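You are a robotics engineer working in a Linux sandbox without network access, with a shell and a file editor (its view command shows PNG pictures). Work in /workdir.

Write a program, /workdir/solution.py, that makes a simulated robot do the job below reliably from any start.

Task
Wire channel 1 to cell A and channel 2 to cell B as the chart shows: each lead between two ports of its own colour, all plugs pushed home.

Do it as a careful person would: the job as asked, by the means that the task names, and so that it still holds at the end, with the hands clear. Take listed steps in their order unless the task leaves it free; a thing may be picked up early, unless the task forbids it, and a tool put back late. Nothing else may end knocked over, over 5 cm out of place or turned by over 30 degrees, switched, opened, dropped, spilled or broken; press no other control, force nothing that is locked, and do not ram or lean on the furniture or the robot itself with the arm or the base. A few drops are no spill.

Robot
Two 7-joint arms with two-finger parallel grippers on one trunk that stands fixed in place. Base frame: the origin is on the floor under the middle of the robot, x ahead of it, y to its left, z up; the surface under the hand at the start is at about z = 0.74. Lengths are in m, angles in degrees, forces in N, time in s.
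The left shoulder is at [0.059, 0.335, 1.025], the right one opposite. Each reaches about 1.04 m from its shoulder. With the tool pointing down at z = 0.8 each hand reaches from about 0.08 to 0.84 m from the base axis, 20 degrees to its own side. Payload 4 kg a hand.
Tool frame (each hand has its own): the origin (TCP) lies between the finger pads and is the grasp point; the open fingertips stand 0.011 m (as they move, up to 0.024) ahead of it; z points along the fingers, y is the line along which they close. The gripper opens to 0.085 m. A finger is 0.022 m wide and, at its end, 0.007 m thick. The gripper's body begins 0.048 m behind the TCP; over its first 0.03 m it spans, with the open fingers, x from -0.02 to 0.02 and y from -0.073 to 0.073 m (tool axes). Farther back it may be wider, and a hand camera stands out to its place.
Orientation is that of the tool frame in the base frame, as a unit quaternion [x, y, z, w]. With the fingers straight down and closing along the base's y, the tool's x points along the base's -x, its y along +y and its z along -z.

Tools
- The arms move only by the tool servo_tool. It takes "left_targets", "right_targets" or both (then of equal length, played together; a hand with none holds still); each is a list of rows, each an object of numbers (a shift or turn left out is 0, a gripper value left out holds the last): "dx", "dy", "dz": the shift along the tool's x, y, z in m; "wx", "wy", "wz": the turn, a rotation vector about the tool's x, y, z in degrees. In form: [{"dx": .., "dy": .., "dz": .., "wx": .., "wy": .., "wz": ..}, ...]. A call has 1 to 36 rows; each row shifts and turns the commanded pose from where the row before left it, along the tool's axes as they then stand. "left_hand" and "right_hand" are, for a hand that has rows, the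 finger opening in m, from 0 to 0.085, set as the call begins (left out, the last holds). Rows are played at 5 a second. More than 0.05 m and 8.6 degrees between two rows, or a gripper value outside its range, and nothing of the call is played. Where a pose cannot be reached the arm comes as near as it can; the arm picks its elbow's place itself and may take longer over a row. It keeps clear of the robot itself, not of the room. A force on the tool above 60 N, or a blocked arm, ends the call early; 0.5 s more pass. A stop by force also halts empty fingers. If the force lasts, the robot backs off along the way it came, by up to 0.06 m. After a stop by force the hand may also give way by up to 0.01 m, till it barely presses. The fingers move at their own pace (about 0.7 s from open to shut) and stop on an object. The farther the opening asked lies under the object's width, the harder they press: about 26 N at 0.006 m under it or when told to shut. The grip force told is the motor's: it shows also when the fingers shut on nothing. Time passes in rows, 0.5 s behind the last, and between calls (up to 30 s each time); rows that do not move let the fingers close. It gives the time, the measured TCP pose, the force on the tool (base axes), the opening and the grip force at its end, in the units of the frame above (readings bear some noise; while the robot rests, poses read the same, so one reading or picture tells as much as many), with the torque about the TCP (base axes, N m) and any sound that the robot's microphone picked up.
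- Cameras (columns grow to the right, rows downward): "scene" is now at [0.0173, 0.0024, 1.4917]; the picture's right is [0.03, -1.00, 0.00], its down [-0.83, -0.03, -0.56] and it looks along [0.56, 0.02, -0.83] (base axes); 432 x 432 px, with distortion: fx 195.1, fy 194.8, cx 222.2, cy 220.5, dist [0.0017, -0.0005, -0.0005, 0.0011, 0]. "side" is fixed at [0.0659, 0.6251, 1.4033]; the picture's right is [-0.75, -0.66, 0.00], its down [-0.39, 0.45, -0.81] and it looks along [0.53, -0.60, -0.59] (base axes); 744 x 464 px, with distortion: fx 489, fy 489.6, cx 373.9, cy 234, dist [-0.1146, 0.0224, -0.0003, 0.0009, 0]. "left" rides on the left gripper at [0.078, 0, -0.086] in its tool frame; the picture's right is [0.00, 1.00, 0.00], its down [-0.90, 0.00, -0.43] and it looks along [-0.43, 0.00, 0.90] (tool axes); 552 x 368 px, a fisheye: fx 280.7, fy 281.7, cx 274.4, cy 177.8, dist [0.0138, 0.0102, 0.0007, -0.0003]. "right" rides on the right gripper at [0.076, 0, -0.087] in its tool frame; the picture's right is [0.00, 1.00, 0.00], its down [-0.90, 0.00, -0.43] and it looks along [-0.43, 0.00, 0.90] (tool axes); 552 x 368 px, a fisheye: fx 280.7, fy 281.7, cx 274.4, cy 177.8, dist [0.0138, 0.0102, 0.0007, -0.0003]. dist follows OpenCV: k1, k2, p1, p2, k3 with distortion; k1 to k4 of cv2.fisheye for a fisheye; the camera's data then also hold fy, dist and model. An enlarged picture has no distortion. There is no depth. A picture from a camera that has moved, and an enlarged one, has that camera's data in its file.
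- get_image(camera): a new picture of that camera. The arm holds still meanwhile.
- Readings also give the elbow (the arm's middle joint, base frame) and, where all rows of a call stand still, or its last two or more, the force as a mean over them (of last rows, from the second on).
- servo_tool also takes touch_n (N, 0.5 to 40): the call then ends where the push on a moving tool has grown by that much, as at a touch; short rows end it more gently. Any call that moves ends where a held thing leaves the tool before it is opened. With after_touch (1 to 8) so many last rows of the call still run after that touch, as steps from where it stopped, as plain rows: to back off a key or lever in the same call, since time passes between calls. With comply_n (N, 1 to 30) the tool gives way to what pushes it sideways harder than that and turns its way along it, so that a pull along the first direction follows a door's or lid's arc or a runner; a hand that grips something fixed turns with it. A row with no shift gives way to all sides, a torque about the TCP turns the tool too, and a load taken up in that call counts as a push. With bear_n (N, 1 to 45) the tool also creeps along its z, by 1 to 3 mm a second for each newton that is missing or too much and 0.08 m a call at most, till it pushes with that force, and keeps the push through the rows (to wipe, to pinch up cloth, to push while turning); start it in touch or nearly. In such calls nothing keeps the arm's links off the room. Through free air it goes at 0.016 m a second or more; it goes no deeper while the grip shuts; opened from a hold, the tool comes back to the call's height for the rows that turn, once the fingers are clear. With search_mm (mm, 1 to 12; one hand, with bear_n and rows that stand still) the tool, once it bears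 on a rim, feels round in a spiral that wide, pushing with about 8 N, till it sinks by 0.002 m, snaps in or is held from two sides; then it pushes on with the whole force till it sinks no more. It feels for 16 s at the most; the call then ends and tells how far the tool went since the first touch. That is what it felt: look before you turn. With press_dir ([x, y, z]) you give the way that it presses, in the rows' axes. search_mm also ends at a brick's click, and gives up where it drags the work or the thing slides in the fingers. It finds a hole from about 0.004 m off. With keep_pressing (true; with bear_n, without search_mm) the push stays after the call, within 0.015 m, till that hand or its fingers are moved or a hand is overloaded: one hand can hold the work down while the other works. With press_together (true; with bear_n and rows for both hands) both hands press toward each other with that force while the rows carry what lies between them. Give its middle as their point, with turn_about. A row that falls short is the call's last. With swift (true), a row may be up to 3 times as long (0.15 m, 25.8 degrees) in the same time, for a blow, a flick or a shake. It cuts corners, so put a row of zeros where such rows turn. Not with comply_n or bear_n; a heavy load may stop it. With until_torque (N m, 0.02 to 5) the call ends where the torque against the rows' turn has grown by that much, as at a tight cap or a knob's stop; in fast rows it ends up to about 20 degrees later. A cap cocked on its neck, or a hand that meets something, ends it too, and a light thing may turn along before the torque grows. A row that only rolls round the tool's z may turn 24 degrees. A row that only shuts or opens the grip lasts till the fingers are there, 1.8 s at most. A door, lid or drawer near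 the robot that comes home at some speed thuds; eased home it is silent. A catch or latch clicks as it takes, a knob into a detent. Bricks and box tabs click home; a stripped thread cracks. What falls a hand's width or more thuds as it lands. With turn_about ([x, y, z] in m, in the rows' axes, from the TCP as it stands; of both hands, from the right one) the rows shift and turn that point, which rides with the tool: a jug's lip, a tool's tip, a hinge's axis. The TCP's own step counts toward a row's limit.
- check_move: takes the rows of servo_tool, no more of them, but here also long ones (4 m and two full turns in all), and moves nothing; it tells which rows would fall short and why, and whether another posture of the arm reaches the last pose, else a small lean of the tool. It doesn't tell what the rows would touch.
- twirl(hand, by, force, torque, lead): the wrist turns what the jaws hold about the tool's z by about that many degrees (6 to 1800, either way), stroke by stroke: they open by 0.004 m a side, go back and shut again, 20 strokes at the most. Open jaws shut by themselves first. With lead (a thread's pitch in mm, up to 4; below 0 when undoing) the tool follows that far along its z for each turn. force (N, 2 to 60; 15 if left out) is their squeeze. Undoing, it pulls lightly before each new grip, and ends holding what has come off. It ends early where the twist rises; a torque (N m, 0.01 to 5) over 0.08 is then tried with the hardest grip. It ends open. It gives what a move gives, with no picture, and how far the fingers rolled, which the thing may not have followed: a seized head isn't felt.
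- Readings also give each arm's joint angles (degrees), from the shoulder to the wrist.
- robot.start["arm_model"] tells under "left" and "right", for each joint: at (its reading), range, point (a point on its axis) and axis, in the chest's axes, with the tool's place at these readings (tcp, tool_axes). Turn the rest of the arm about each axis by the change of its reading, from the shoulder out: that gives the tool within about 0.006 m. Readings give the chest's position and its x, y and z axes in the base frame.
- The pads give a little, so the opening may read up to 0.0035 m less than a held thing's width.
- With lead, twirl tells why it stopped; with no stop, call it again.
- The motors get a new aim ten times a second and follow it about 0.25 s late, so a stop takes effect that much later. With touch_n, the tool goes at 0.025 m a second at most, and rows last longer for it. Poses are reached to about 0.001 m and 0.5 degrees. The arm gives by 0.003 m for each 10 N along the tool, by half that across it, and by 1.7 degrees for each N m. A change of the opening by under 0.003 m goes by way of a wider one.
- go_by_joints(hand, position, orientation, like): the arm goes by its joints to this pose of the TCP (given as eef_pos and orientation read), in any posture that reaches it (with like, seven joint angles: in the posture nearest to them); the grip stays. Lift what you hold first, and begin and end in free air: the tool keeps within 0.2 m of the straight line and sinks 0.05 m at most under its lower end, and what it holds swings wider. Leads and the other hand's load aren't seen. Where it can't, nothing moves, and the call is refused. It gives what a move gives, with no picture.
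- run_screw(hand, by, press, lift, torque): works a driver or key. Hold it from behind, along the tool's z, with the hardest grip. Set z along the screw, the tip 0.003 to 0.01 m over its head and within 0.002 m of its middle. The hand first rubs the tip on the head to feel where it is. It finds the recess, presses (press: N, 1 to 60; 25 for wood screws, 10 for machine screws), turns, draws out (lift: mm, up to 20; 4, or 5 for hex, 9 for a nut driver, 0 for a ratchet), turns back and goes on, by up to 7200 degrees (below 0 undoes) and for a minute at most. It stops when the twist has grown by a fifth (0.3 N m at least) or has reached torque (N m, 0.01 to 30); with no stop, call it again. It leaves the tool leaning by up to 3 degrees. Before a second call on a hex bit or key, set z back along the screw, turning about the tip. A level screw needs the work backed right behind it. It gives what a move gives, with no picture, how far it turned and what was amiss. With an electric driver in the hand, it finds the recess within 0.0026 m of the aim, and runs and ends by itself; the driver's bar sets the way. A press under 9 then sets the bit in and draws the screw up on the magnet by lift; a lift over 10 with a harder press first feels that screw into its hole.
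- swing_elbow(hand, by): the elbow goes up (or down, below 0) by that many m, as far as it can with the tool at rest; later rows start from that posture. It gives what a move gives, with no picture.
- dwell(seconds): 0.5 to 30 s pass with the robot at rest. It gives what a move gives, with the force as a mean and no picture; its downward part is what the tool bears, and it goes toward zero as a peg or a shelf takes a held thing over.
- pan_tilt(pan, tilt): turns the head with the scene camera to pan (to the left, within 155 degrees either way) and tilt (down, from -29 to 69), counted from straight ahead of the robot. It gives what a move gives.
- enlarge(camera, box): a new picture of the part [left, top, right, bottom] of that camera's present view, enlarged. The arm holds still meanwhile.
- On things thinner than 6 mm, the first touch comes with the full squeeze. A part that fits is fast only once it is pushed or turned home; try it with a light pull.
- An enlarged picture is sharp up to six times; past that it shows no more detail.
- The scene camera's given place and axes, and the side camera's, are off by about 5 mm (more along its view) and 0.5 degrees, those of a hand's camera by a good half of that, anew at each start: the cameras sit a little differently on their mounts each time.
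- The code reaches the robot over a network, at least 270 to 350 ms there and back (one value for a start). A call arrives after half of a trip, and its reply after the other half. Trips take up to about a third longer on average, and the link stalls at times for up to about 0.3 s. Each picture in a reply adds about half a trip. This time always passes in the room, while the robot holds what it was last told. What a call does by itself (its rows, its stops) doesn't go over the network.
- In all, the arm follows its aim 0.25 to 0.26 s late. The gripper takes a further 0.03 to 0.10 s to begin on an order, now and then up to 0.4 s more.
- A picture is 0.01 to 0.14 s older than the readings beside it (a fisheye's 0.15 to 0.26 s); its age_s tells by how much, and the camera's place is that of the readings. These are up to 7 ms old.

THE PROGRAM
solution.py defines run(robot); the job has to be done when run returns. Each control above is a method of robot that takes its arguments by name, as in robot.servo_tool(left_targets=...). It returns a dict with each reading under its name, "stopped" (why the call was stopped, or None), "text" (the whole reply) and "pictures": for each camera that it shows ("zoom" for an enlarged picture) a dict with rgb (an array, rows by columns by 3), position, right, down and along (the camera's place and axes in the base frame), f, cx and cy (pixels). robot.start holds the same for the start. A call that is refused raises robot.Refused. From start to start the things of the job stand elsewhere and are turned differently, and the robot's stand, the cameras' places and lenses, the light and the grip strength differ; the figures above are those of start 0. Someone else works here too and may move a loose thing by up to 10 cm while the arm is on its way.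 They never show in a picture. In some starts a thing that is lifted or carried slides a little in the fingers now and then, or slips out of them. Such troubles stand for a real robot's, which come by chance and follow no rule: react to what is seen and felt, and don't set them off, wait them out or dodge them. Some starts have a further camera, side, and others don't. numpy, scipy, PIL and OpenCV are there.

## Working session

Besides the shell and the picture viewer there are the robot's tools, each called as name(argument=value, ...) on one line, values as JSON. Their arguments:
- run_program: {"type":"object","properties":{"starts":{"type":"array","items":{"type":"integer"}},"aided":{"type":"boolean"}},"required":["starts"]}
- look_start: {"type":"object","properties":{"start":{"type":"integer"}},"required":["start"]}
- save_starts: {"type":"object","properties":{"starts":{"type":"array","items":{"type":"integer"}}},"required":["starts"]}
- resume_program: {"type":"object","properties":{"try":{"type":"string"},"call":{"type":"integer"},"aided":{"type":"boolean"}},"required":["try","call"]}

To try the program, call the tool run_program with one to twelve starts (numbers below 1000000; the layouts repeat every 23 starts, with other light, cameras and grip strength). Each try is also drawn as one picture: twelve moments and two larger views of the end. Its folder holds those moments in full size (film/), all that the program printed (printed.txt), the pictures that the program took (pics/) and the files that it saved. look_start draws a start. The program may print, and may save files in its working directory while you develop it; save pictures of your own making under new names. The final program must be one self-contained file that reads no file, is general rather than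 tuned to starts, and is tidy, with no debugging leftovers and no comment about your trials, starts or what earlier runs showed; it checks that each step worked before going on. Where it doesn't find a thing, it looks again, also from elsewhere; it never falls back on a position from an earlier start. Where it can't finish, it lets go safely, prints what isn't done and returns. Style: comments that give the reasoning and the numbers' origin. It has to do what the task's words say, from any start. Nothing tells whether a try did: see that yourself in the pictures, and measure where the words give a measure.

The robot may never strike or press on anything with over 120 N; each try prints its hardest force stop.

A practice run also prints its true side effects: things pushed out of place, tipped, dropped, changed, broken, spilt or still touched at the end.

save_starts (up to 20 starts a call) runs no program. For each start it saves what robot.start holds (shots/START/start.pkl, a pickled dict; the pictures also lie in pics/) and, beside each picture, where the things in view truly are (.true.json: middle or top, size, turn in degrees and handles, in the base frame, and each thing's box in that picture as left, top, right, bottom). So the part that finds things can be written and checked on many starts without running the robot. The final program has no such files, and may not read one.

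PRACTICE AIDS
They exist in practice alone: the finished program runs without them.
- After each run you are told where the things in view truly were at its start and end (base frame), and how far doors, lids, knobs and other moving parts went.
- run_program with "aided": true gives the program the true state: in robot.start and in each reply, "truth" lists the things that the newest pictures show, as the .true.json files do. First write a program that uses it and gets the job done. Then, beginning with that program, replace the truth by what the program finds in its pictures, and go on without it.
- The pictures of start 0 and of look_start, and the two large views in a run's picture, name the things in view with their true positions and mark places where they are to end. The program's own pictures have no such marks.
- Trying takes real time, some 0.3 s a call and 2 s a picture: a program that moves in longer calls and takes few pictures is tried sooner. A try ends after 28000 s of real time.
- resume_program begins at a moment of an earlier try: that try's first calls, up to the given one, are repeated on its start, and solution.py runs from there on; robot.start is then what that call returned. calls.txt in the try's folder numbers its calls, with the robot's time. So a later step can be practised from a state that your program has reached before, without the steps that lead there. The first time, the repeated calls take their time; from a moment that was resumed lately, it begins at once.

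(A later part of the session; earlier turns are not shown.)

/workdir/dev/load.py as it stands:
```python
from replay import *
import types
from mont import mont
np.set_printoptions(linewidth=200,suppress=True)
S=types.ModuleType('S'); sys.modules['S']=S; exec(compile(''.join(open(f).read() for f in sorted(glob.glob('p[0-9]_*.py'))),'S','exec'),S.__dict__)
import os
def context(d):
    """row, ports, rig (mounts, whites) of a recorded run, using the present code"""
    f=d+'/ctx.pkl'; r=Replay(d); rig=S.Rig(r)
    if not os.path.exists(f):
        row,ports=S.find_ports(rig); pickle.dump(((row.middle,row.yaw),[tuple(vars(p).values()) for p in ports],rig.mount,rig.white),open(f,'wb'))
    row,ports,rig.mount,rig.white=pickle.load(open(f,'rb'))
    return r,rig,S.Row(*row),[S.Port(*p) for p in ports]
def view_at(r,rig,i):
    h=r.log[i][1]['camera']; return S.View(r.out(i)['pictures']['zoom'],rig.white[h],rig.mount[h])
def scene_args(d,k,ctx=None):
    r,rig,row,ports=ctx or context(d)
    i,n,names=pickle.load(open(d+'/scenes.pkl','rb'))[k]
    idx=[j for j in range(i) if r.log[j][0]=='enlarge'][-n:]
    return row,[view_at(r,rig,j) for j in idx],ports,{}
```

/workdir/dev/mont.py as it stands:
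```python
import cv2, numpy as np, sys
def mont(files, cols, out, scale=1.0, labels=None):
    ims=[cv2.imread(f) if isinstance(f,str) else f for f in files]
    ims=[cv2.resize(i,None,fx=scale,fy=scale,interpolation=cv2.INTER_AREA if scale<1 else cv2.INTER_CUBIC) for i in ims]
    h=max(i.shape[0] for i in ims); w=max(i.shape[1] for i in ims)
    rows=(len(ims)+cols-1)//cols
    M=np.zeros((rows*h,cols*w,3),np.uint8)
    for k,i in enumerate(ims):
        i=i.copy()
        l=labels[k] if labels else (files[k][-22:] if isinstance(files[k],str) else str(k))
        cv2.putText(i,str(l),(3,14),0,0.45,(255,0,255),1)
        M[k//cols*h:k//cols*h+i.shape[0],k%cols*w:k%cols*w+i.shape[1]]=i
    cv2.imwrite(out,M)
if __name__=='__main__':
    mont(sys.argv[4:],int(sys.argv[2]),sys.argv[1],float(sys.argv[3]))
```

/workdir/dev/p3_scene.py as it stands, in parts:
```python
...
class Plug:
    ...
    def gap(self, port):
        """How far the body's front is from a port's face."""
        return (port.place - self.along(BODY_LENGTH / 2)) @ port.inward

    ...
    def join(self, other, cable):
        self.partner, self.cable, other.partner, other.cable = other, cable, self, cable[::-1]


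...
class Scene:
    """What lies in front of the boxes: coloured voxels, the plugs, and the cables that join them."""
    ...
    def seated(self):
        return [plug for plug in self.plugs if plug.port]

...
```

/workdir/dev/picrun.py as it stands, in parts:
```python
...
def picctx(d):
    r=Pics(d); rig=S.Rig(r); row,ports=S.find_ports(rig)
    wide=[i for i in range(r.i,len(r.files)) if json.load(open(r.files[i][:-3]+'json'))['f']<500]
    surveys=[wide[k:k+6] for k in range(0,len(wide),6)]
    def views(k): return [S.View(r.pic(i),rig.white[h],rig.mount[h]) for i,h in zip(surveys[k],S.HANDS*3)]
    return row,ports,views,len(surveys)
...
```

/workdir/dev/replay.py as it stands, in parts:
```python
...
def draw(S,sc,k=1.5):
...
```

run_program(starts=[6901,6902,6904,6908,6910,6912,6916,6917,6918,6919,6920,9219])

```text
start 6901: the program ran to its end; ended at 746 s after 376 calls; force stops 0; side effects: none; picture: runs/016_start6901/film.png
truly, at the start (base frame, m): red patch lead middle [0.507, 0.007, 0.743]; red banana plug middle [0.614, -0.027, 0.746], turned -119.0 degrees; red banana plug middle [0.594, -0.064, 0.746], turned -119.0 degrees; green patch lead middle [0.528, 0.298, 0.743]; green banana plug middle [0.639, 0.315, 0.746], turned -92.0 degrees; green banana plug middle [0.637, 0.273, 0.746], turned -92.0 degrees; yellow patch lead middle [0.456, -0.157, 0.743]; yellow banana plug middle [0.56, -0.113, 0.746], turned -78.0 degrees; yellow banana plug middle [0.569, -0.154, 0.746], turned -78.0 degrees; red patch lead middle [0.499, 0.186, 0.743]; red banana plug middle [0.611, 0.19, 0.746], turned -94.0 degrees; red banana plug middle [0.605, 0.151, 0.746], turned -101.0 degrees; green patch lead middle [0.515,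 -0.277, 0.743]; green banana plug middle [0.627, -0.272, 0.746], turned -98.0 degrees; green banana plug middle [0.621, -0.314, 0.746], turned -98.0 degrees; yellow patch lead middle [0.527, 0.118, 0.743]
truly, at the end (base frame, m): red patch lead middle [0.569, -0.155, 0.786]; red banana plug middle [0.658, -0.038, 0.785], turned -90.0 degrees; red banana plug middle [0.659, -0.279, 0.785], turned -90.0 degrees; green patch lead middle [0.552, 0.128, 0.767]; green banana plug middle [0.658, 0.185, 0.785], turned -90.0 degrees; green banana plug middle [0.658, 0.07, 0.785], turned -90.0 degrees; yellow patch lead middle [0.565, -0.159, 0.771]; yellow banana plug middle [0.658, -0.122, 0.785], turned -90.0 degrees; yellow banana plug middle [0.659, -0.237, 0.785], turned -90.0 degrees; red patch lead middle [0.553, 0.168, 0.763]; red banana plug middle [0.658, 0.227, 0.785], turned -90.0 degrees; red banana plug middle [0.658, 0.112, 0.785], turned -90.0 degrees; green patch lead middle [0.553, -0.146, 0.766]; green banana plug middle [0.659, -0.08, 0.785], turned -90.0 degrees; green banana plug middle [0.658, -0.195, 0.785], turned -90.0 degrees; yellow patch lead middle [0.571, 0.147, 0.77]
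All twelve plugs are home.

start 6902: the program ran to its end; ended at 642 s after 318 calls; force stops 0; side effects: none; picture: runs/016_start6902/film.png
truly, at the start (base frame, m): red patch lead middle [0.507, -0.082, 0.743]; red banana plug middle [0.613, -0.036, 0.746], turned -75.0 degrees; red banana plug middle [0.615, -0.072, 0.746], turned -75.0 degrees; green patch lead middle [0.518, 0.185, 0.744]; green banana plug middle [0.596, 0.257, 0.746], turned -66.0 degrees; green banana plug middle [0.631, 0.224, 0.746], turned -60.0 degrees; yellow patch lead middle [0.537, -0.137, 0.744]; yellow banana plug middle [0.647, -0.132, 0.746], turned -97.0 degrees; yellow banana plug middle [0.645, -0.173, 0.746], turned -97.0 degrees; red patch lead middle [0.514, 0.146, 0.743]; red banana plug middle [0.629, 0.158, 0.746], turned -89.0 degrees; red banana plug middle [0.621, 0.134, 0.746], turned -88.0 degrees; green patch lead middle [0.547, -0.27, 0.743]; green banana plug middle [0.659, -0.274, 0.746], turned -103.0 degrees; green banana plug middle [0.649, -0.315, 0.746], turned -103.0 degrees; yellow patch lead middle [0.537, -0.004, 0.743]
truly, at the end (base frame, m): red patch lead middle [0.622, -0.155, 0.768]; red banana plug middle [0.708, -0.038, 0.785], turned -90.0 degrees; red banana plug middle [0.709, -0.279, 0.785], turned -91.0 degrees; green patch lead middle [0.602, 0.128, 0.767]; green banana plug middle [0.708, 0.185, 0.785], turned -90.0 degrees; green banana plug middle [0.708, 0.07, 0.785], turned -90.0 degrees; yellow patch lead middle [0.604, -0.177, 0.763]; yellow banana plug middle [0.708, -0.122, 0.785], turned -90.0 degrees; yellow banana plug middle [0.708, -0.237, 0.785], turned -90.0 degrees; red patch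 lead middle [0.603, 0.17, 0.763]; red banana plug middle [0.708, 0.227, 0.785], turned -90.0 degrees; red banana plug middle [0.708, 0.112, 0.785], turned -90.0 degrees; green patch lead middle [0.602, -0.137, 0.766]; green banana plug middle [0.708, -0.08, 0.785], turned -90.0 degrees; green banana plug middle [0.708, -0.195, 0.785], turned -90.0 degrees; yellow patch lead middle [0.621, 0.149, 0.771]
All twelve plugs are home.

start 6904: the program ran to its end; ended at 914 s after 446 calls; force stops 0; side effects: none; picture: runs/016_start6904/film.png
truly, at the start (base frame, m): red patch lead middle [0.471, -0.008, 0.743]; red banana plug middle [0.582, 0.003, 0.746], turned -94.0 degrees; red banana plug middle [0.581, -0.035, 0.746], turned -97.0 degrees; green patch lead middle [0.463, 0.316, 0.743]; green banana plug middle [0.575, 0.306, 0.746], turned -106.0 degrees; green banana plug middle [0.564, 0.266, 0.746], turned -106.0 degrees; yellow patch lead middle [0.494, -0.068, 0.743]; yellow banana plug middle [0.609, -0.069, 0.746], turned -95.0 degrees; yellow banana plug middle [0.597, -0.088, 0.746], turned -88.0 degrees; red patch lead middle [0.456, 0.121, 0.743]; red banana plug middle [0.533, 0.203, 0.746], turned -54.0 degrees; red banana plug middle [0.558, 0.169, 0.746], turned -54.0 degrees; green patch lead middle [0.527, -0.142, 0.743]; green banana plug middle [0.633, -0.17, 0.746], turned -115.0 degrees; green banana plug middle [0.62, -0.21, 0.746], turned -117.0 degrees; yellow patch lead middle [0.481, 0.059, 0.743]
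truly, at the end (base frame, m): red patch lead middle [0.57, -0.108, 0.771]; red banana plug middle [0.658, 0.012, 0.785], turned -90.0 degrees; red banana plug middle [0.658, -0.229, 0.785], turned -90.0 degrees; green patch lead middle [0.554, 0.187, 0.766]; green banana plug middle [0.658, 0.235, 0.785], turned -90.0 degrees; green banana plug middle [0.658, 0.12, 0.785], turned -90.0 degrees; yellow patch lead middle [0.555, -0.118, 0.763]; yellow banana plug middle [0.658, -0.072, 0.785], turned -90.0 degrees; yellow banana plug middle [0.659, -0.187, 0.785], turned -90.0 degrees; red patch lead middle [0.555, 0.207, 0.762]; red banana plug middle [0.658, 0.277, 0.785], turned -90.0 degrees; red banana plug middle [0.658, 0.162, 0.785], turned -90.0 degrees; green patch lead middle [0.554, -0.098, 0.765]; green banana plug middle [0.658, -0.03, 0.785], turned -90.0 degrees; green banana plug middle [0.658, -0.145, 0.785], turned -90.0 degrees; yellow patch lead middle [0.572, 0.194, 0.77]
Trying again, as the plug fell out of its port.
All twelve plugs are home.

start 6908: the program ran to its end; ended at 709 s after 336 calls; force stops 0; side effects: none; picture: runs/016_start6908/film.png
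truly, at the start (base frame, m): red patch lead middle [0.495, -0.061, 0.743]; red banana plug middle [0.603, -0.029, 0.746], turned -85.0 degrees; red banana plug middle [0.607, -0.071, 0.746], turned -85.0 degrees; green patch lead middle [0.432, 0.151, 0.742]; green banana plug middle [0.54, 0.179, 0.746], turned -87.0 degrees; green banana plug middle [0.544, 0.137, 0.746], turned -86.0 degrees; yellow patch lead middle [0.545, -0.15, 0.743]; yellow banana plug middle [0.655, -0.123, 0.746], turned -87.0 degrees; yellow banana plug middle [0.657, -0.165, 0.746], turned -87.0 degrees; red patch lead middle [0.562, 0.188, 0.743]; red banana plug middle [0.67, 0.219, 0.746], turned -85.0 degrees; red banana plug middle [0.674, 0.178, 0.746], turned -85.0 degrees; green patch lead middle [0.557, -0.311, 0.743]; green banana plug middle [0.648, -0.243, 0.746], turned -64.0 degrees; green banana plug middle [0.666, -0.281, 0.746], turned -64.0 degrees; yellow patch lead middle [0.564, 0.117, 0.743]
truly, at the end (base frame, m): red patch lead middle [0.636, -0.146, 0.797]; red banana plug middle [0.708, -0.038, 0.785], turned -90.0 degrees; red banana plug middle [0.708, -0.279, 0.785], turned -90.0 degrees; green patch lead middle [0.604, 0.134, 0.766]; green banana plug middle [0.708, 0.185, 0.785], turned -90.0 degrees; green banana plug middle [0.708, 0.07, 0.785], turned -90.0 degrees; yellow patch lead middle [0.603, -0.175, 0.763]; yellow banana plug middle [0.708, -0.122, 0.785], turned -90.0 degrees; yellow banana plug middle [0.708, -0.236, 0.785], turned -91.0 degrees; red patch lead middle [0.604, 0.165, 0.762]; red banana plug middle [0.708, 0.227, 0.785], turned -90.0 degrees; red banana plug middle [0.708, 0.112, 0.785], turned -90.0 degrees; green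 patch lead middle [0.602, -0.138, 0.767]; green banana plug middle [0.708, -0.08, 0.785], turned -90.0 degrees; green banana plug middle [0.708, -0.194, 0.785], turned -91.0 degrees; yellow patch lead middle [0.622, 0.146, 0.77]
Trying again, as another cable runs between the fingers.
All twelve plugs are home.

start 6910: the program ran to its end; ended at 739 s after 375 calls; force stops 0; side effects: none; picture: runs/016_start6910/film.png
truly, at the start (base frame, m): red patch lead middle [0.484, 0.029, 0.743]; red banana plug middle [0.582, 0.084, 0.746], turned -71.0 degrees; red banana plug middle [0.596, 0.045, 0.746], turned -71.0 degrees; green patch lead middle [0.515, 0.379, 0.743]; green banana plug middle [0.625, 0.401, 0.746], turned -90.0 degrees; green banana plug middle [0.626, 0.359, 0.746], turned -90.0 degrees; yellow patch lead middle [0.482, -0.062, 0.743]; yellow banana plug middle [0.59, -0.033, 0.746], turned -86.0 degrees; yellow banana plug middle [0.593, -0.074, 0.746], turned -86.0 degrees; red patch lead middle [0.458, 0.239, 0.744]; red banana plug middle [0.565, 0.273, 0.746], turned -82.0 degrees; red banana plug middle [0.57, 0.231, 0.746], turned -84.0 degrees; green patch lead middle [0.431, -0.148, 0.743]; green banana plug middle [0.539, -0.115, 0.746], turned -84.0 degrees; green banana plug middle [0.543, -0.157, 0.746], turned -84.0 degrees; yellow patch lead middle [0.519, 0.202, 0.743]
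truly, at the end (base frame, m): red patch lead middle [0.57, -0.059, 0.773]; red banana plug middle [0.658, 0.062, 0.785], turned -90.0 degrees; red banana plug middle [0.658, -0.179, 0.785], turned -90.0 degrees; green patch lead middle [0.552, 0.229, 0.765]; green banana plug middle [0.658, 0.285, 0.785], turned -90.0 degrees; green banana plug middle [0.658, 0.17, 0.785], turned -90.0 degrees; yellow patch lead middle [0.554, -0.07, 0.764]; yellow banana plug middle [0.658, -0.022, 0.785], turned -90.0 degrees; yellow banana plug middle [0.658, -0.137, 0.785], turned -90.0 degrees; red patch lead middle [0.553, 0.272, 0.762]; red banana plug middle [0.658, 0.327, 0.785], turned -90.0 degrees; red banana plug middle [0.658, 0.212, 0.785], turned -90.0 degrees; green patch lead middle [0.556, -0.054, 0.765]; green banana plug middle [0.658, 0.02, 0.785], turned -90.0 degrees; green banana plug middle [0.658, -0.095, 0.785], turned -90.0 degrees; yellow patch lead middle [0.571, 0.248, 0.771]
All twelve plugs are home.

start 6912: the program ran to its end; ended at 828 s after 393 calls; force stops 0; side effects: none; picture: runs/016_start6912/film.png
truly, at the start (base frame, m): red patch lead middle [0.49, -0.082, 0.744]; red banana plug middle [0.589, -0.027, 0.746], turned -70.0 degrees; red banana plug middle [0.6, -0.065, 0.746], turned -72.0 degrees; green patch lead middle [0.462, 0.261, 0.743]; green banana plug middle [0.575, 0.263, 0.746], turned -100.0 degrees; green banana plug middle [0.568, 0.221, 0.746], turned -100.0 degrees; yellow patch lead middle [0.52, -0.136, 0.744]; yellow banana plug middle [0.628, -0.127, 0.746], turned -95.0 degrees; yellow banana plug middle [0.632, -0.161, 0.746], turned -96.0 degrees; red patch lead middle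 [0.447, 0.148, 0.743]; red banana plug middle [0.56, 0.146, 0.746], turned -102.0 degrees; red banana plug middle [0.551, 0.105, 0.746], turned -102.0 degrees; green patch lead middle [0.479, -0.221, 0.743]; green banana plug middle [0.588, -0.248, 0.746], turned -115.0 degrees; green banana plug middle [0.571, -0.286, 0.746], turned -115.0 degrees; yellow patch lead middle [0.531, 0.087, 0.742]
truly, at the end (base frame, m): red patch lead middle [0.572, -0.157, 0.767]; red banana plug middle [0.658, -0.038, 0.785], turned -90.0 degrees; red banana plug middle [0.658, -0.279, 0.785], turned -90.0 degrees; green patch lead middle [0.555, 0.139, 0.766]; green banana plug middle [0.658, 0.185, 0.785], turned -89.0 degrees; green banana plug middle [0.658, 0.07, 0.785], turned -90.0 degrees; yellow patch lead middle [0.554, -0.177, 0.763]; yellow banana plug middle [0.658, -0.122, 0.785], turned -90.0 degrees; yellow banana plug middle [0.658, -0.237, 0.785], turned -90.0 degrees; red patch lead middle [0.554, 0.155, 0.768]; red banana plug middle [0.658, 0.227, 0.785], turned -90.0 degrees; red banana plug middle [0.658, 0.112, 0.785], turned -90.0 degrees; green patch lead middle [0.552, -0.137, 0.766]; green banana plug middle [0.658, -0.08, 0.785], turned -90.0 degrees; green banana plug middle [0.658, -0.195, 0.785], turned -90.0 degrees; yellow patch lead middle [0.576, 0.142, 0.771]
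All twelve plugs are home.

start 6916: the program ran to its end; ended at 756 s after 365 calls; force stops 0; side effects: none; picture: runs/016_start6916/film.png
truly, at the start (base frame, m): red patch lead middle [0.504, -0.13, 0.743]; red banana plug middle [0.6, -0.071, 0.746], turned -69.0 degrees; red banana plug middle [0.615, -0.11, 0.746], turned -69.0 degrees; green patch lead middle [0.544, 0.185, 0.743]; green banana plug middle [0.653, 0.215, 0.746], turned -85.0 degrees; green banana plug middle [0.656, 0.174, 0.746], turned -85.0 degrees; yellow patch lead middle [0.547, -0.21, 0.743]; yellow banana plug middle [0.657, -0.189, 0.746], turned -90.0 degrees; yellow banana plug middle [0.657, -0.231, 0.746], turned -90.0 degrees; red patch lead middle [0.573, 0.059, 0.744]; red banana plug middle [0.661, 0.125, 0.746], turned -68.0 degrees; red banana plug middle [0.683, 0.089, 0.746], turned -66.0 degrees; green patch lead middle [0.505, -0.362, 0.743]; green banana plug middle [0.592, -0.292, 0.746], turned -62.0 degrees; green banana plug middle [0.612, -0.329, 0.746], turned -62.0 degrees; yellow patch lead middle [0.577, 0.024, 0.743]
truly, at the end (base frame, m): red patch lead middle [0.621, -0.209, 0.77]; red banana plug middle [0.708, -0.088, 0.785], turned -89.0 degrees; red banana plug middle [0.708, -0.329, 0.785], turned -90.0 degrees; green patch lead middle [0.605, 0.088, 0.767]; green banana plug middle [0.708, 0.135, 0.785], turned -89.0 degrees; green banana plug middle [0.708, 0.02, 0.785], turned -90.0 degrees; yellow patch lead middle [0.606, -0.216, 0.764]; yellow banana plug middle [0.708, -0.172, 0.785], turned -90.0 degrees; yellow banana plug middle [0.708, -0.287, 0.785], turned -90.0 degrees; red patch lead middle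 [0.604, 0.112, 0.762]; red banana plug middle [0.708, 0.177, 0.785], turned -90.0 degrees; red banana plug middle [0.708, 0.062, 0.785], turned -90.0 degrees; green patch lead middle [0.604, -0.2, 0.769]; green banana plug middle [0.708, -0.13, 0.785], turned -90.0 degrees; green banana plug middle [0.708, -0.245, 0.785], turned -90.0 degrees; yellow patch lead middle [0.625, 0.091, 0.771]
Trying again, as the fingers met something on the way in.
Trying again, as the fingers met something on the way in.
All twelve plugs are home.

start 6917: the program ran to its end; ended at 895 s after 444 calls; force stops 0; side effects: none; picture: runs/016_start6917/film.png
truly, at the start (base frame, m): red patch lead middle [0.526, -0.12, 0.743]; red banana plug middle [0.636, -0.141, 0.746], turned -112.0 degrees; red banana plug middle [0.62, -0.18, 0.746], turned -112.0 degrees; green patch lead middle [0.52, 0.112, 0.743]; green banana plug middle [0.631, 0.142, 0.746], turned -81.0 degrees; green banana plug middle [0.629, 0.103, 0.746], turned -82.0 degrees; yellow patch lead middle [0.48, -0.25, 0.743]; yellow banana plug middle [0.589, -0.223, 0.746], turned -87.0 degrees; yellow banana plug middle [0.592, -0.265, 0.746], turned -87.0 degrees; red patch lead middle [0.508, 0.056, 0.743]; red banana plug middle [0.614, 0.045, 0.746], turned -111.0 degrees; red banana plug middle [0.613, 0.005, 0.746], turned -106.0 degrees; green patch lead middle [0.511, -0.41, 0.743]; green banana plug middle [0.606, -0.349, 0.746], turned -68.0 degrees; green banana plug middle [0.621, -0.389, 0.746], turned -68.0 degrees; yellow patch lead middle [0.479, -0.038, 0.743]
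truly, at the end (base frame, m): red patch lead middle [0.572, -0.255, 0.769]; red banana plug middle [0.658, -0.138, 0.785], turned -90.0 degrees; red banana plug middle [0.659, -0.379, 0.785], turned -90.0 degrees; green patch lead middle [0.553, 0.033, 0.765]; green banana plug middle [0.658, 0.085, 0.785], turned -90.0 degrees; green banana plug middle [0.658, -0.03, 0.785], turned -90.0 degrees; yellow patch lead middle [0.555, -0.282, 0.76]; yellow banana plug middle [0.658, -0.222, 0.785], turned -89.0 degrees; yellow banana plug middle [0.658, -0.337, 0.785], turned -90.0 degrees; red patch lead middle [0.555, 0.053, 0.771]; red banana plug middle [0.658, 0.127, 0.785], turned -90.0 degrees; red banana plug middle [0.658, 0.012, 0.785], turned -90.0 degrees; green patch lead middle [0.556, -0.232, 0.762]; green banana plug middle [0.658, -0.18, 0.785], turned -90.0 degrees; green banana plug middle [0.658, -0.295, 0.785], turned -90.0 degrees; yellow patch lead middle [0.571, 0.051, 0.773]
Trying again, as the fingers met something on the way in.
Trying again, as the fingers met something on the way down.
Trying again, as the fingers met something on the way down.
All twelve plugs are home.

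start 6918: the program ran to its end; ended at 1067 s after 522 calls; force stops 0; side effects: none; picture: runs/016_start6918/film.png
truly, at the start (base frame, m): red patch lead middle [0.574, -0.002, 0.743]; red banana plug middle [0.658, 0.074, 0.746], turned -57.0 degrees; red banana plug middle [0.679, 0.038, 0.746], turned -60.0 degrees; green patch lead middle [0.525, 0.274, 0.743]; green banana plug middle [0.612, 0.345, 0.746], turned -62.0 degrees; green banana plug middle [0.633, 0.308, 0.746], turned -62.0 degrees; yellow patch lead middle [0.53, -0.082, 0.746]; yellow banana plug middle [0.618, -0.01, 0.748], turned -64.0 degrees; yellow banana plug middle [0.643, -0.062, 0.746], turned -68.0 degrees; red patch lead middle [0.49, 0.228, 0.743]; red banana plug middle [0.598, 0.26, 0.746], turned -82.0 degrees; red banana plug middle [0.603, 0.219, 0.746], turned -83.0 degrees; green patch lead middle [0.586, -0.099, 0.743]; green banana plug middle [0.691, -0.139, 0.746], turned -122.0 degrees; green banana plug middle [0.669, -0.175, 0.746], turned -122.0 degrees; yellow patch lead middle [0.579, 0.185, 0.743]
truly, at the end (base frame, m): red patch lead middle [0.622, -0.055, 0.77]; red banana plug middle [0.708, 0.062, 0.785], turned -90.0 degrees; red banana plug middle [0.708, -0.179, 0.785], turned -90.0 degrees; green patch lead middle [0.602, 0.228, 0.767]; green banana plug middle [0.708, 0.285, 0.785], turned -90.0 degrees; green banana plug middle [0.708, 0.17, 0.785], turned -90.0 degrees; yellow patch lead middle [0.606, -0.069, 0.765]; yellow banana plug middle [0.708, -0.022, 0.785], turned -90.0 degrees; yellow banana plug middle [0.709, -0.137, 0.785], turned -90.0 degrees; red patch lead middle [0.603, 0.269, 0.765];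 red banana plug middle [0.708, 0.327, 0.785], turned -90.0 degrees; red banana plug middle [0.708, 0.212, 0.785], turned -90.0 degrees; green patch lead middle [0.603, -0.043, 0.766]; green banana plug middle [0.708, 0.02, 0.785], turned -90.0 degrees; green banana plug middle [0.708, -0.095, 0.785], turned -90.0 degrees; yellow patch lead middle [0.62, 0.246, 0.773]
Trying again, as the fingers did not close on the cable.
All twelve plugs are home.

start 6919: the program ran to its end; ended at 1106 s after 534 calls; force stops 0; side effects: none; picture: runs/016_start6919/film.png
truly, at the start (base frame, m): red patch lead middle [0.438, 0.082, 0.743]; red banana plug middle [0.559, 0.058, 0.746], turned -107.0 degrees; red banana plug middle [0.516, 0.017, 0.746], turned -109.0 degrees; green patch lead middle [0.458, 0.343, 0.743]; green banana plug middle [0.563, 0.384, 0.746], turned -80.0 degrees; green banana plug middle [0.57, 0.343, 0.746], turned -80.0 degrees; yellow patch lead middle [0.525, -0.031, 0.743]; yellow banana plug middle [0.636, -0.013, 0.746], turned -92.0 degrees; yellow banana plug middle [0.635, -0.055, 0.746], turned -92.0 degrees; red patch lead middle [0.452, 0.179, 0.744]; red banana plug middle [0.542, 0.251, 0.746], turned -60.0 degrees; red banana plug middle [0.556, 0.212, 0.746], turned -62.0 degrees; green patch lead middle [0.483, -0.217, 0.743]; green banana plug middle [0.575, -0.151, 0.746], turned -65.0 degrees; green banana plug middle [0.592, -0.189, 0.746], turned -65.0 degrees; yellow patch lead middle [0.441, 0.117, 0.744]
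truly, at the end (base frame, m): red patch lead middle [0.608, -0.022, 0.777]; red banana plug middle [0.658, 0.062, 0.785], turned -90.0 degrees; red banana plug middle [0.658, -0.178, 0.785], turned -92.0 degrees; green patch lead middle [0.583, 0.181, 0.774]; green banana plug middle [0.658, 0.285, 0.785], turned -89.0 degrees; green banana plug middle [0.658, 0.169, 0.785], turned -88.0 degrees; yellow patch lead middle [0.553, -0.079, 0.764]; yellow banana plug middle [0.658, -0.022, 0.785], turned -90.0 degrees; yellow banana plug middle [0.658, -0.137, 0.785], turned -90.0 degrees; red patch lead middle [0.553, 0.264, 0.765]; red banana plug middle [0.658, 0.327, 0.785], turned -90.0 degrees; red banana plug middle [0.658, 0.212, 0.785], turned -90.0 degrees; green patch lead middle [0.552, -0.038, 0.766]; green banana plug middle [0.658, 0.02, 0.785], turned -90.0 degrees; green banana plug middle [0.658, -0.095, 0.785], turned -90.0 degrees; yellow patch lead middle [0.581, 0.237, 0.769]
Trying again, as another cable runs between the fingers.
Trying again, as another cable runs between the fingers.
Trying again, as another cable runs between the fingers.
Trying again, as another cable runs between the fingers.
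Trying again, as another cable runs between the fingers.
Trying again, as another cable runs between the fingers.
All twelve plugs are home.

start 6920: the program ran to its end; ended at 1001 s after 484 calls; force stops 0; side effects: none; picture: runs/016_start6920/film.png
truly, at the start (base frame, m): red patch lead middle [0.391, -0.03, 0.744]; red banana plug middle [0.502, -0.043, 0.75], turned -111.0 degrees; red banana plug middle [0.493, -0.074, 0.746], turned -101.0 degrees; green patch lead middle [0.481, 0.287, 0.743]; green banana plug middle [0.591, 0.263, 0.746], turned -113.0 degrees; green banana plug middle [0.575, 0.225, 0.746], turned -113.0 degrees; yellow patch lead middle [0.472, -0.06, 0.743]; yellow banana plug middle [0.583, -0.055, 0.746], turned -93.0 degrees; yellow banana plug middle [0.58, -0.096, 0.746], turned -99.0 degrees; red patch lead middle [0.402, 0.161, 0.743]; red banana plug middle [0.513, 0.141, 0.746], turned -111.0 degrees; red banana plug middle [0.497, 0.101, 0.746], turned -111.0 degrees; green patch lead middle [0.435, -0.212, 0.743]; green banana plug middle [0.547, -0.226, 0.746], turned -108.0 degrees; green banana plug middle [0.533, -0.266, 0.746], turned -108.0 degrees; yellow patch lead middle [0.477, 0.014, 0.744]
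truly, at the end (base frame, m): red patch lead middle [0.522, -0.164, 0.771]; red banana plug middle [0.608, -0.038, 0.785], turned -90.0 degrees; red banana plug middle [0.609, -0.279, 0.785], turned -90.0 degrees; green patch lead middle [0.502, 0.128, 0.765]; green banana plug middle [0.608, 0.185, 0.785], turned -90.0 degrees; green banana plug middle [0.608, 0.07, 0.785], turned -90.0 degrees; yellow patch lead middle [0.504, -0.168, 0.766]; yellow banana plug middle [0.608, -0.122, 0.785], turned -90.0 degrees; yellow banana plug middle [0.609, -0.237, 0.785], turned -90.0 degrees; red patch lead middle [0.509, 0.16, 0.761]; red banana plug middle [0.608, 0.227, 0.785], turned -90.0 degrees; red banana plug middle [0.608, 0.112, 0.785], turned -90.0 degrees; green patch lead middle [0.504, -0.149, 0.763]; green banana plug middle [0.608, -0.08, 0.785], turned -90.0 degrees; green banana plug middle [0.608, -0.195, 0.785], turned -90.0 degrees; yellow patch lead middle [0.522, 0.144, 0.776]
Trying again, as the fingers met something on the way in.
Trying again, as the fingers met something on the way down.
Trying again, as the fingers did not close on the plug alone.
Trying again, as the plug slipped out on the way.
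All twelve plugs are home.

start 9219: the program ran to its end; ended at 2137 s after 1118 calls; force stops 0; side effects: none; picture: runs/016_start9219/film.png
truly, at the start (base frame, m): red patch lead middle [0.438, 0.082, 0.743]; red banana plug middle [0.559, 0.059, 0.746], turned -107.0 degrees; red banana plug middle [0.516, 0.017, 0.746], turned -109.0 degrees; green patch lead middle [0.457, 0.344, 0.743]; green banana plug middle [0.563, 0.384, 0.746], turned -80.0 degrees; green banana plug middle [0.57, 0.343, 0.746], turned -80.0 degrees; yellow patch lead middle [0.525, -0.03, 0.743]; yellow banana plug middle [0.636, -0.013, 0.746], turned -92.0 degrees; yellow banana plug middle [0.635, -0.055, 0.746], turned -92.0 degrees; red patch lead middle [0.452, 0.179, 0.744]; red banana plug middle [0.542, 0.251, 0.746], turned -60.0 degrees; red banana plug middle [0.556, 0.212, 0.746], turned -62.0 degrees; green patch lead middle [0.483, -0.217, 0.743]; green banana plug middle [0.575, -0.151, 0.746], turned -65.0 degrees; green banana plug middle [0.592, -0.189, 0.746], turned -65.0 degrees; yellow patch lead middle [0.441, 0.117, 0.744]
truly, at the end (base frame, m): red patch lead middle [0.654, -0.056, 0.785]; red banana plug middle [0.658, 0.061, 0.785], turned 93.0 degrees; red banana plug middle [0.658, -0.178, 0.785], turned -131.0 degrees; green patch lead middle [0.576, 0.18, 0.769]; green banana plug middle [0.658, 0.285, 0.785], turned -90.0 degrees; green banana plug middle [0.657, 0.17, 0.785], turned -90.0 degrees; yellow patch lead middle [0.552, -0.081, 0.764]; yellow banana plug middle [0.656, -0.022, 0.784], turned -90.0 degrees; yellow banana plug middle [0.658, -0.137, 0.785], turned -90.0 degrees; red patch lead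 middle [0.555, 0.259, 0.763]; red banana plug middle [0.658, 0.327, 0.785], turned -90.0 degrees; red banana plug middle [0.658, 0.212, 0.785], turned -90.0 degrees; green patch lead middle [0.55, -0.037, 0.765]; green banana plug middle [0.655, 0.02, 0.785], turned -89.0 degrees; green banana plug middle [0.656, -0.095, 0.785], turned -91.0 degrees; yellow patch lead middle [0.595, 0.223, 0.768]
Trying again, as the pin did not find its hole.
Trying again, as the fingers met something on the way down.
All twelve plugs are home.
```

View /workdir/runs/016_start9219/film.png

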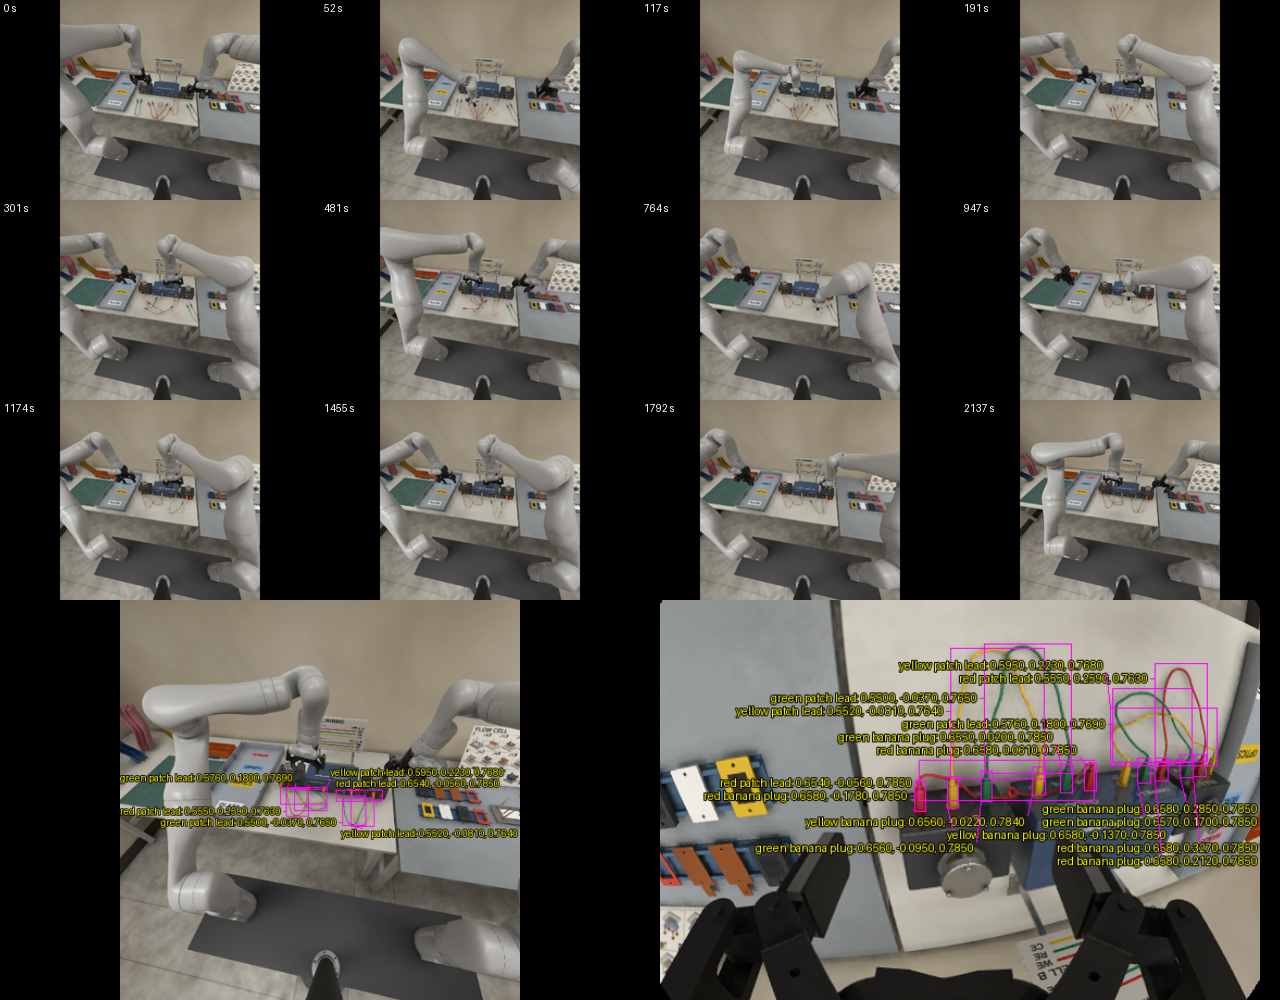

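```bash
cd /workdir/dev && export OMP_NUM_THREADS=1 OPENBLAS_NUM_THREADS=1 && cat > t28.py <<'E'
from picrun import *
d=sys.argv[1]; ims=[];lab=[]
row,ports,views,n=picctx(d); print(n)
for k in range(int(sys.argv[2]),min(n,int(sys.argv[3]))):
    sc=S.Scene(row,views(k),ports,{})
    ims.append(draw(S,sc,0.8)[:200,70:-70]); lab.append('%d'%k)
    g={p.port:p.gap(p.port)*1000 for p in sc.seated()}
    print(k,len(sc.plugs),' '.join('%4.1f'%g[p] if p in g else '   -' for p in ports),flush=True)
mont(ims,4,sys.argv[4],1,lab)
E
(timeout 560 python3 t28.py ../runs/016_start9219 0 24 m.png > a.txt 2>&1 &); timeout 560 python3 t28.py ../runs/016_start9219 24 70 m2.png > b.txt 2>&1; sleep 10; cat a.txt b.txt
```

```text
48
0 12    -    -    -    -    -    -    -    -    -    -    -    -
1 12    -    -    -    -    -    -    -    -    -    -    -    -
2 12    -    -    -    - -0.9    -    -    -    -    -    -    -
3 12    -    - -0.4    - -0.9    -    -    -    -    -    -    -
4 12    -    - -0.3    - -0.8  0.2    -    -    -    -    -    -
5 12  0.0    - -0.3    - -0.5  0.5    -    -    -    -    -    -
6 12  1.6    - -0.3    - -0.1    -    -    -    -    -    -    -
7 12  1.5    - -0.1    -  0.3  0.4    -    -    -    -    -    -
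8 12  1.4    - -0.2  0.0  0.2  0.5    -    -    -    -    -    -
9 12  1.3    - -0.3 -0.2  0.2  0.5    -    -    -    -    - -0.6
10 12  1.6  0.7 -0.1  0.2 -0.0  0.3    -    -    -    -    - -0.9
11 12  1.2  0.4 -0.1 -0.1  0.3  0.4    -    -    -    -    - -0.6
12 12  1.3  0.5 -0.3  0.2  0.2  0.5 -0.2    -    -    -    - -0.7
13 12  1.8  0.9  0.3  0.3  0.3  0.4 -0.2    -    -    -    - -0.7
48
24 12  1.2  0.7 -0.2 -0.0  0.1  0.4 -0.1    -  3.8    -  0.9 -0.3
25 12  1.2  0.7 -0.0 -0.9  0.0  0.3  0.0    -  3.7  3.7  0.8 -0.5
26 12  1.6  0.8  0.1  0.1  0.3  0.5  0.2    -  3.9  2.2  0.6 -0.4
27 12  1.7  1.0  0.2  0.3  0.4  0.5 -0.1    -  3.8    -  0.3 -0.5
28 12  1.2  0.5 -0.1 -0.8 -0.0  0.3  0.2    -  3.8  1.8  0.4 -0.5
29 12  1.3  0.6  0.0  0.2  0.3  0.5  0.2    -  3.9  2.2  0.4 -0.6
30 12  1.6  0.6 -0.1 -0.0  0.2  0.5  0.1    -  3.7    -  0.5 -0.5
31 12  1.2  0.4 -0.0  0.0  0.4  0.7  0.1  3.2  3.7    -  0.2 -0.6
32 12  1.2  0.5 -0.1 -0.1  0.0  0.3  0.2  3.6  3.9    -  0.3 -0.5
33 12  1.6  0.6  0.1  0.1  0.1  0.3  0.0    -  3.8    -  0.3 -0.5
34 12  1.2  0.5 -0.2 -0.0  0.1  0.3  0.4  3.3  4.2    -  0.6 -0.2
35 12  1.4  0.4 -0.2 -0.1  0.4  0.6 -0.0  2.5  3.9    -  0.6 -0.5
36 12  1.7  0.7  0.1  0.2  0.2  0.5 -0.1    -  3.7    -  0.6 -0.5
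37 12  1.5  0.4 -0.3 -0.0  0.2  0.6 -0.0    -  3.8  1.9  0.8 -0.4
38 12  1.2  0.8  0.0  0.1  0.0  0.3  0.0    -  3.9  2.3  0.5 -0.5
39 12  1.5  0.8 -0.1  0.0  0.1  0.3  0.1    -  4.0    -  0.3 -0.4
40 12  1.1  0.5 -0.2 -0.2  0.3  0.4  0.4    -  3.9  1.8  0.3 -0.6
41 12  1.3  0.7 -0.0 -0.0  0.2  0.4  0.3    -  3.8  4.2  0.7 -0.4
42 12  1.2  0.4 -0.2 -0.1  0.0  0.3  0.3  3.4  4.1  4.1  0.5 -0.3
43 12  1.3  0.7 -0.1 -0.0  0.3  0.7  0.3  4.5  3.9  3.9  0.5 -0.4
44 12  1.4  0.5 -0.1 -0.1  0.2  0.5  0.3  2.7  4.0  4.1  0.6 -0.4
45 12  1.2  0.5 -0.1 -0.1  0.3  0.5  0.1  3.1  2.3  3.7  0.4 -0.6
46 12  1.3  0.5  0.1 -0.7  0.2  0.4  0.0  3.2  4.5  2.2  0.6 -0.6
47 12  1.1  0.6 -0.3 -0.2 -0.1  0.2  0.2  3.0  3.6  2.5  0.5 -0.4
```

```bash
cd /workdir/dev && sleep 20; cat a.txt | tail -11; python3 - <<'E'
import cv2,glob
from mont import mont
d='../runs/016_start9219'
fs=sorted(glob.glob(d+'/pics/*_zoom.png'),key=lambda f:int(f.split('/')[-1].split('_')[0]))[-6:]
mont([cv2.imread(f)[::-1,::-1][90:330,60:500] for f in fs[1::2]],3,'m3.png',1.4)
E
```

```text
13 12  1.8  0.9  0.3  0.3  0.3  0.4 -0.2    -    -    -    - -0.7
14 12  1.3  0.9 -0.0 -0.1  0.2  0.4 -0.0    -  3.7    -    - -0.5
15 12  1.4  0.3 -0.1 -0.1  0.4  0.6 -0.0    -  3.7    -  0.6 -0.5
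16 12  1.3  0.5 -0.1 -0.8  0.3  0.5 -0.1  3.2  3.5    -  0.5 -0.6
17 12  1.2  0.3 -0.4 -0.4  0.2  0.5  0.1  3.0  3.9    -  0.6 -0.5
18 12  1.3  0.7 -0.1  0.0  0.2  0.5  0.3    -  4.2    -  1.0 -0.2
19 12  1.2  0.4 -0.0 -0.0  0.2  0.5  0.2    -  3.8  2.4  0.8 -0.4
20 12  1.5  0.5 -0.1  0.2  0.4  0.7  0.1    -  3.7  2.3  0.6 -0.6
21 12  1.7  1.0  0.0  0.2  0.4  0.7  0.1    -  3.7    -  0.5 -0.4
22 12  1.2  0.4 -0.3 -0.2 -0.1  0.3  0.3  3.6  4.2    -  0.5 -0.3
23 12  1.1  0.5 -0.1 -0.9  0.0  0.3  0.2  3.6  4.0    -  0.4 -0.2
```

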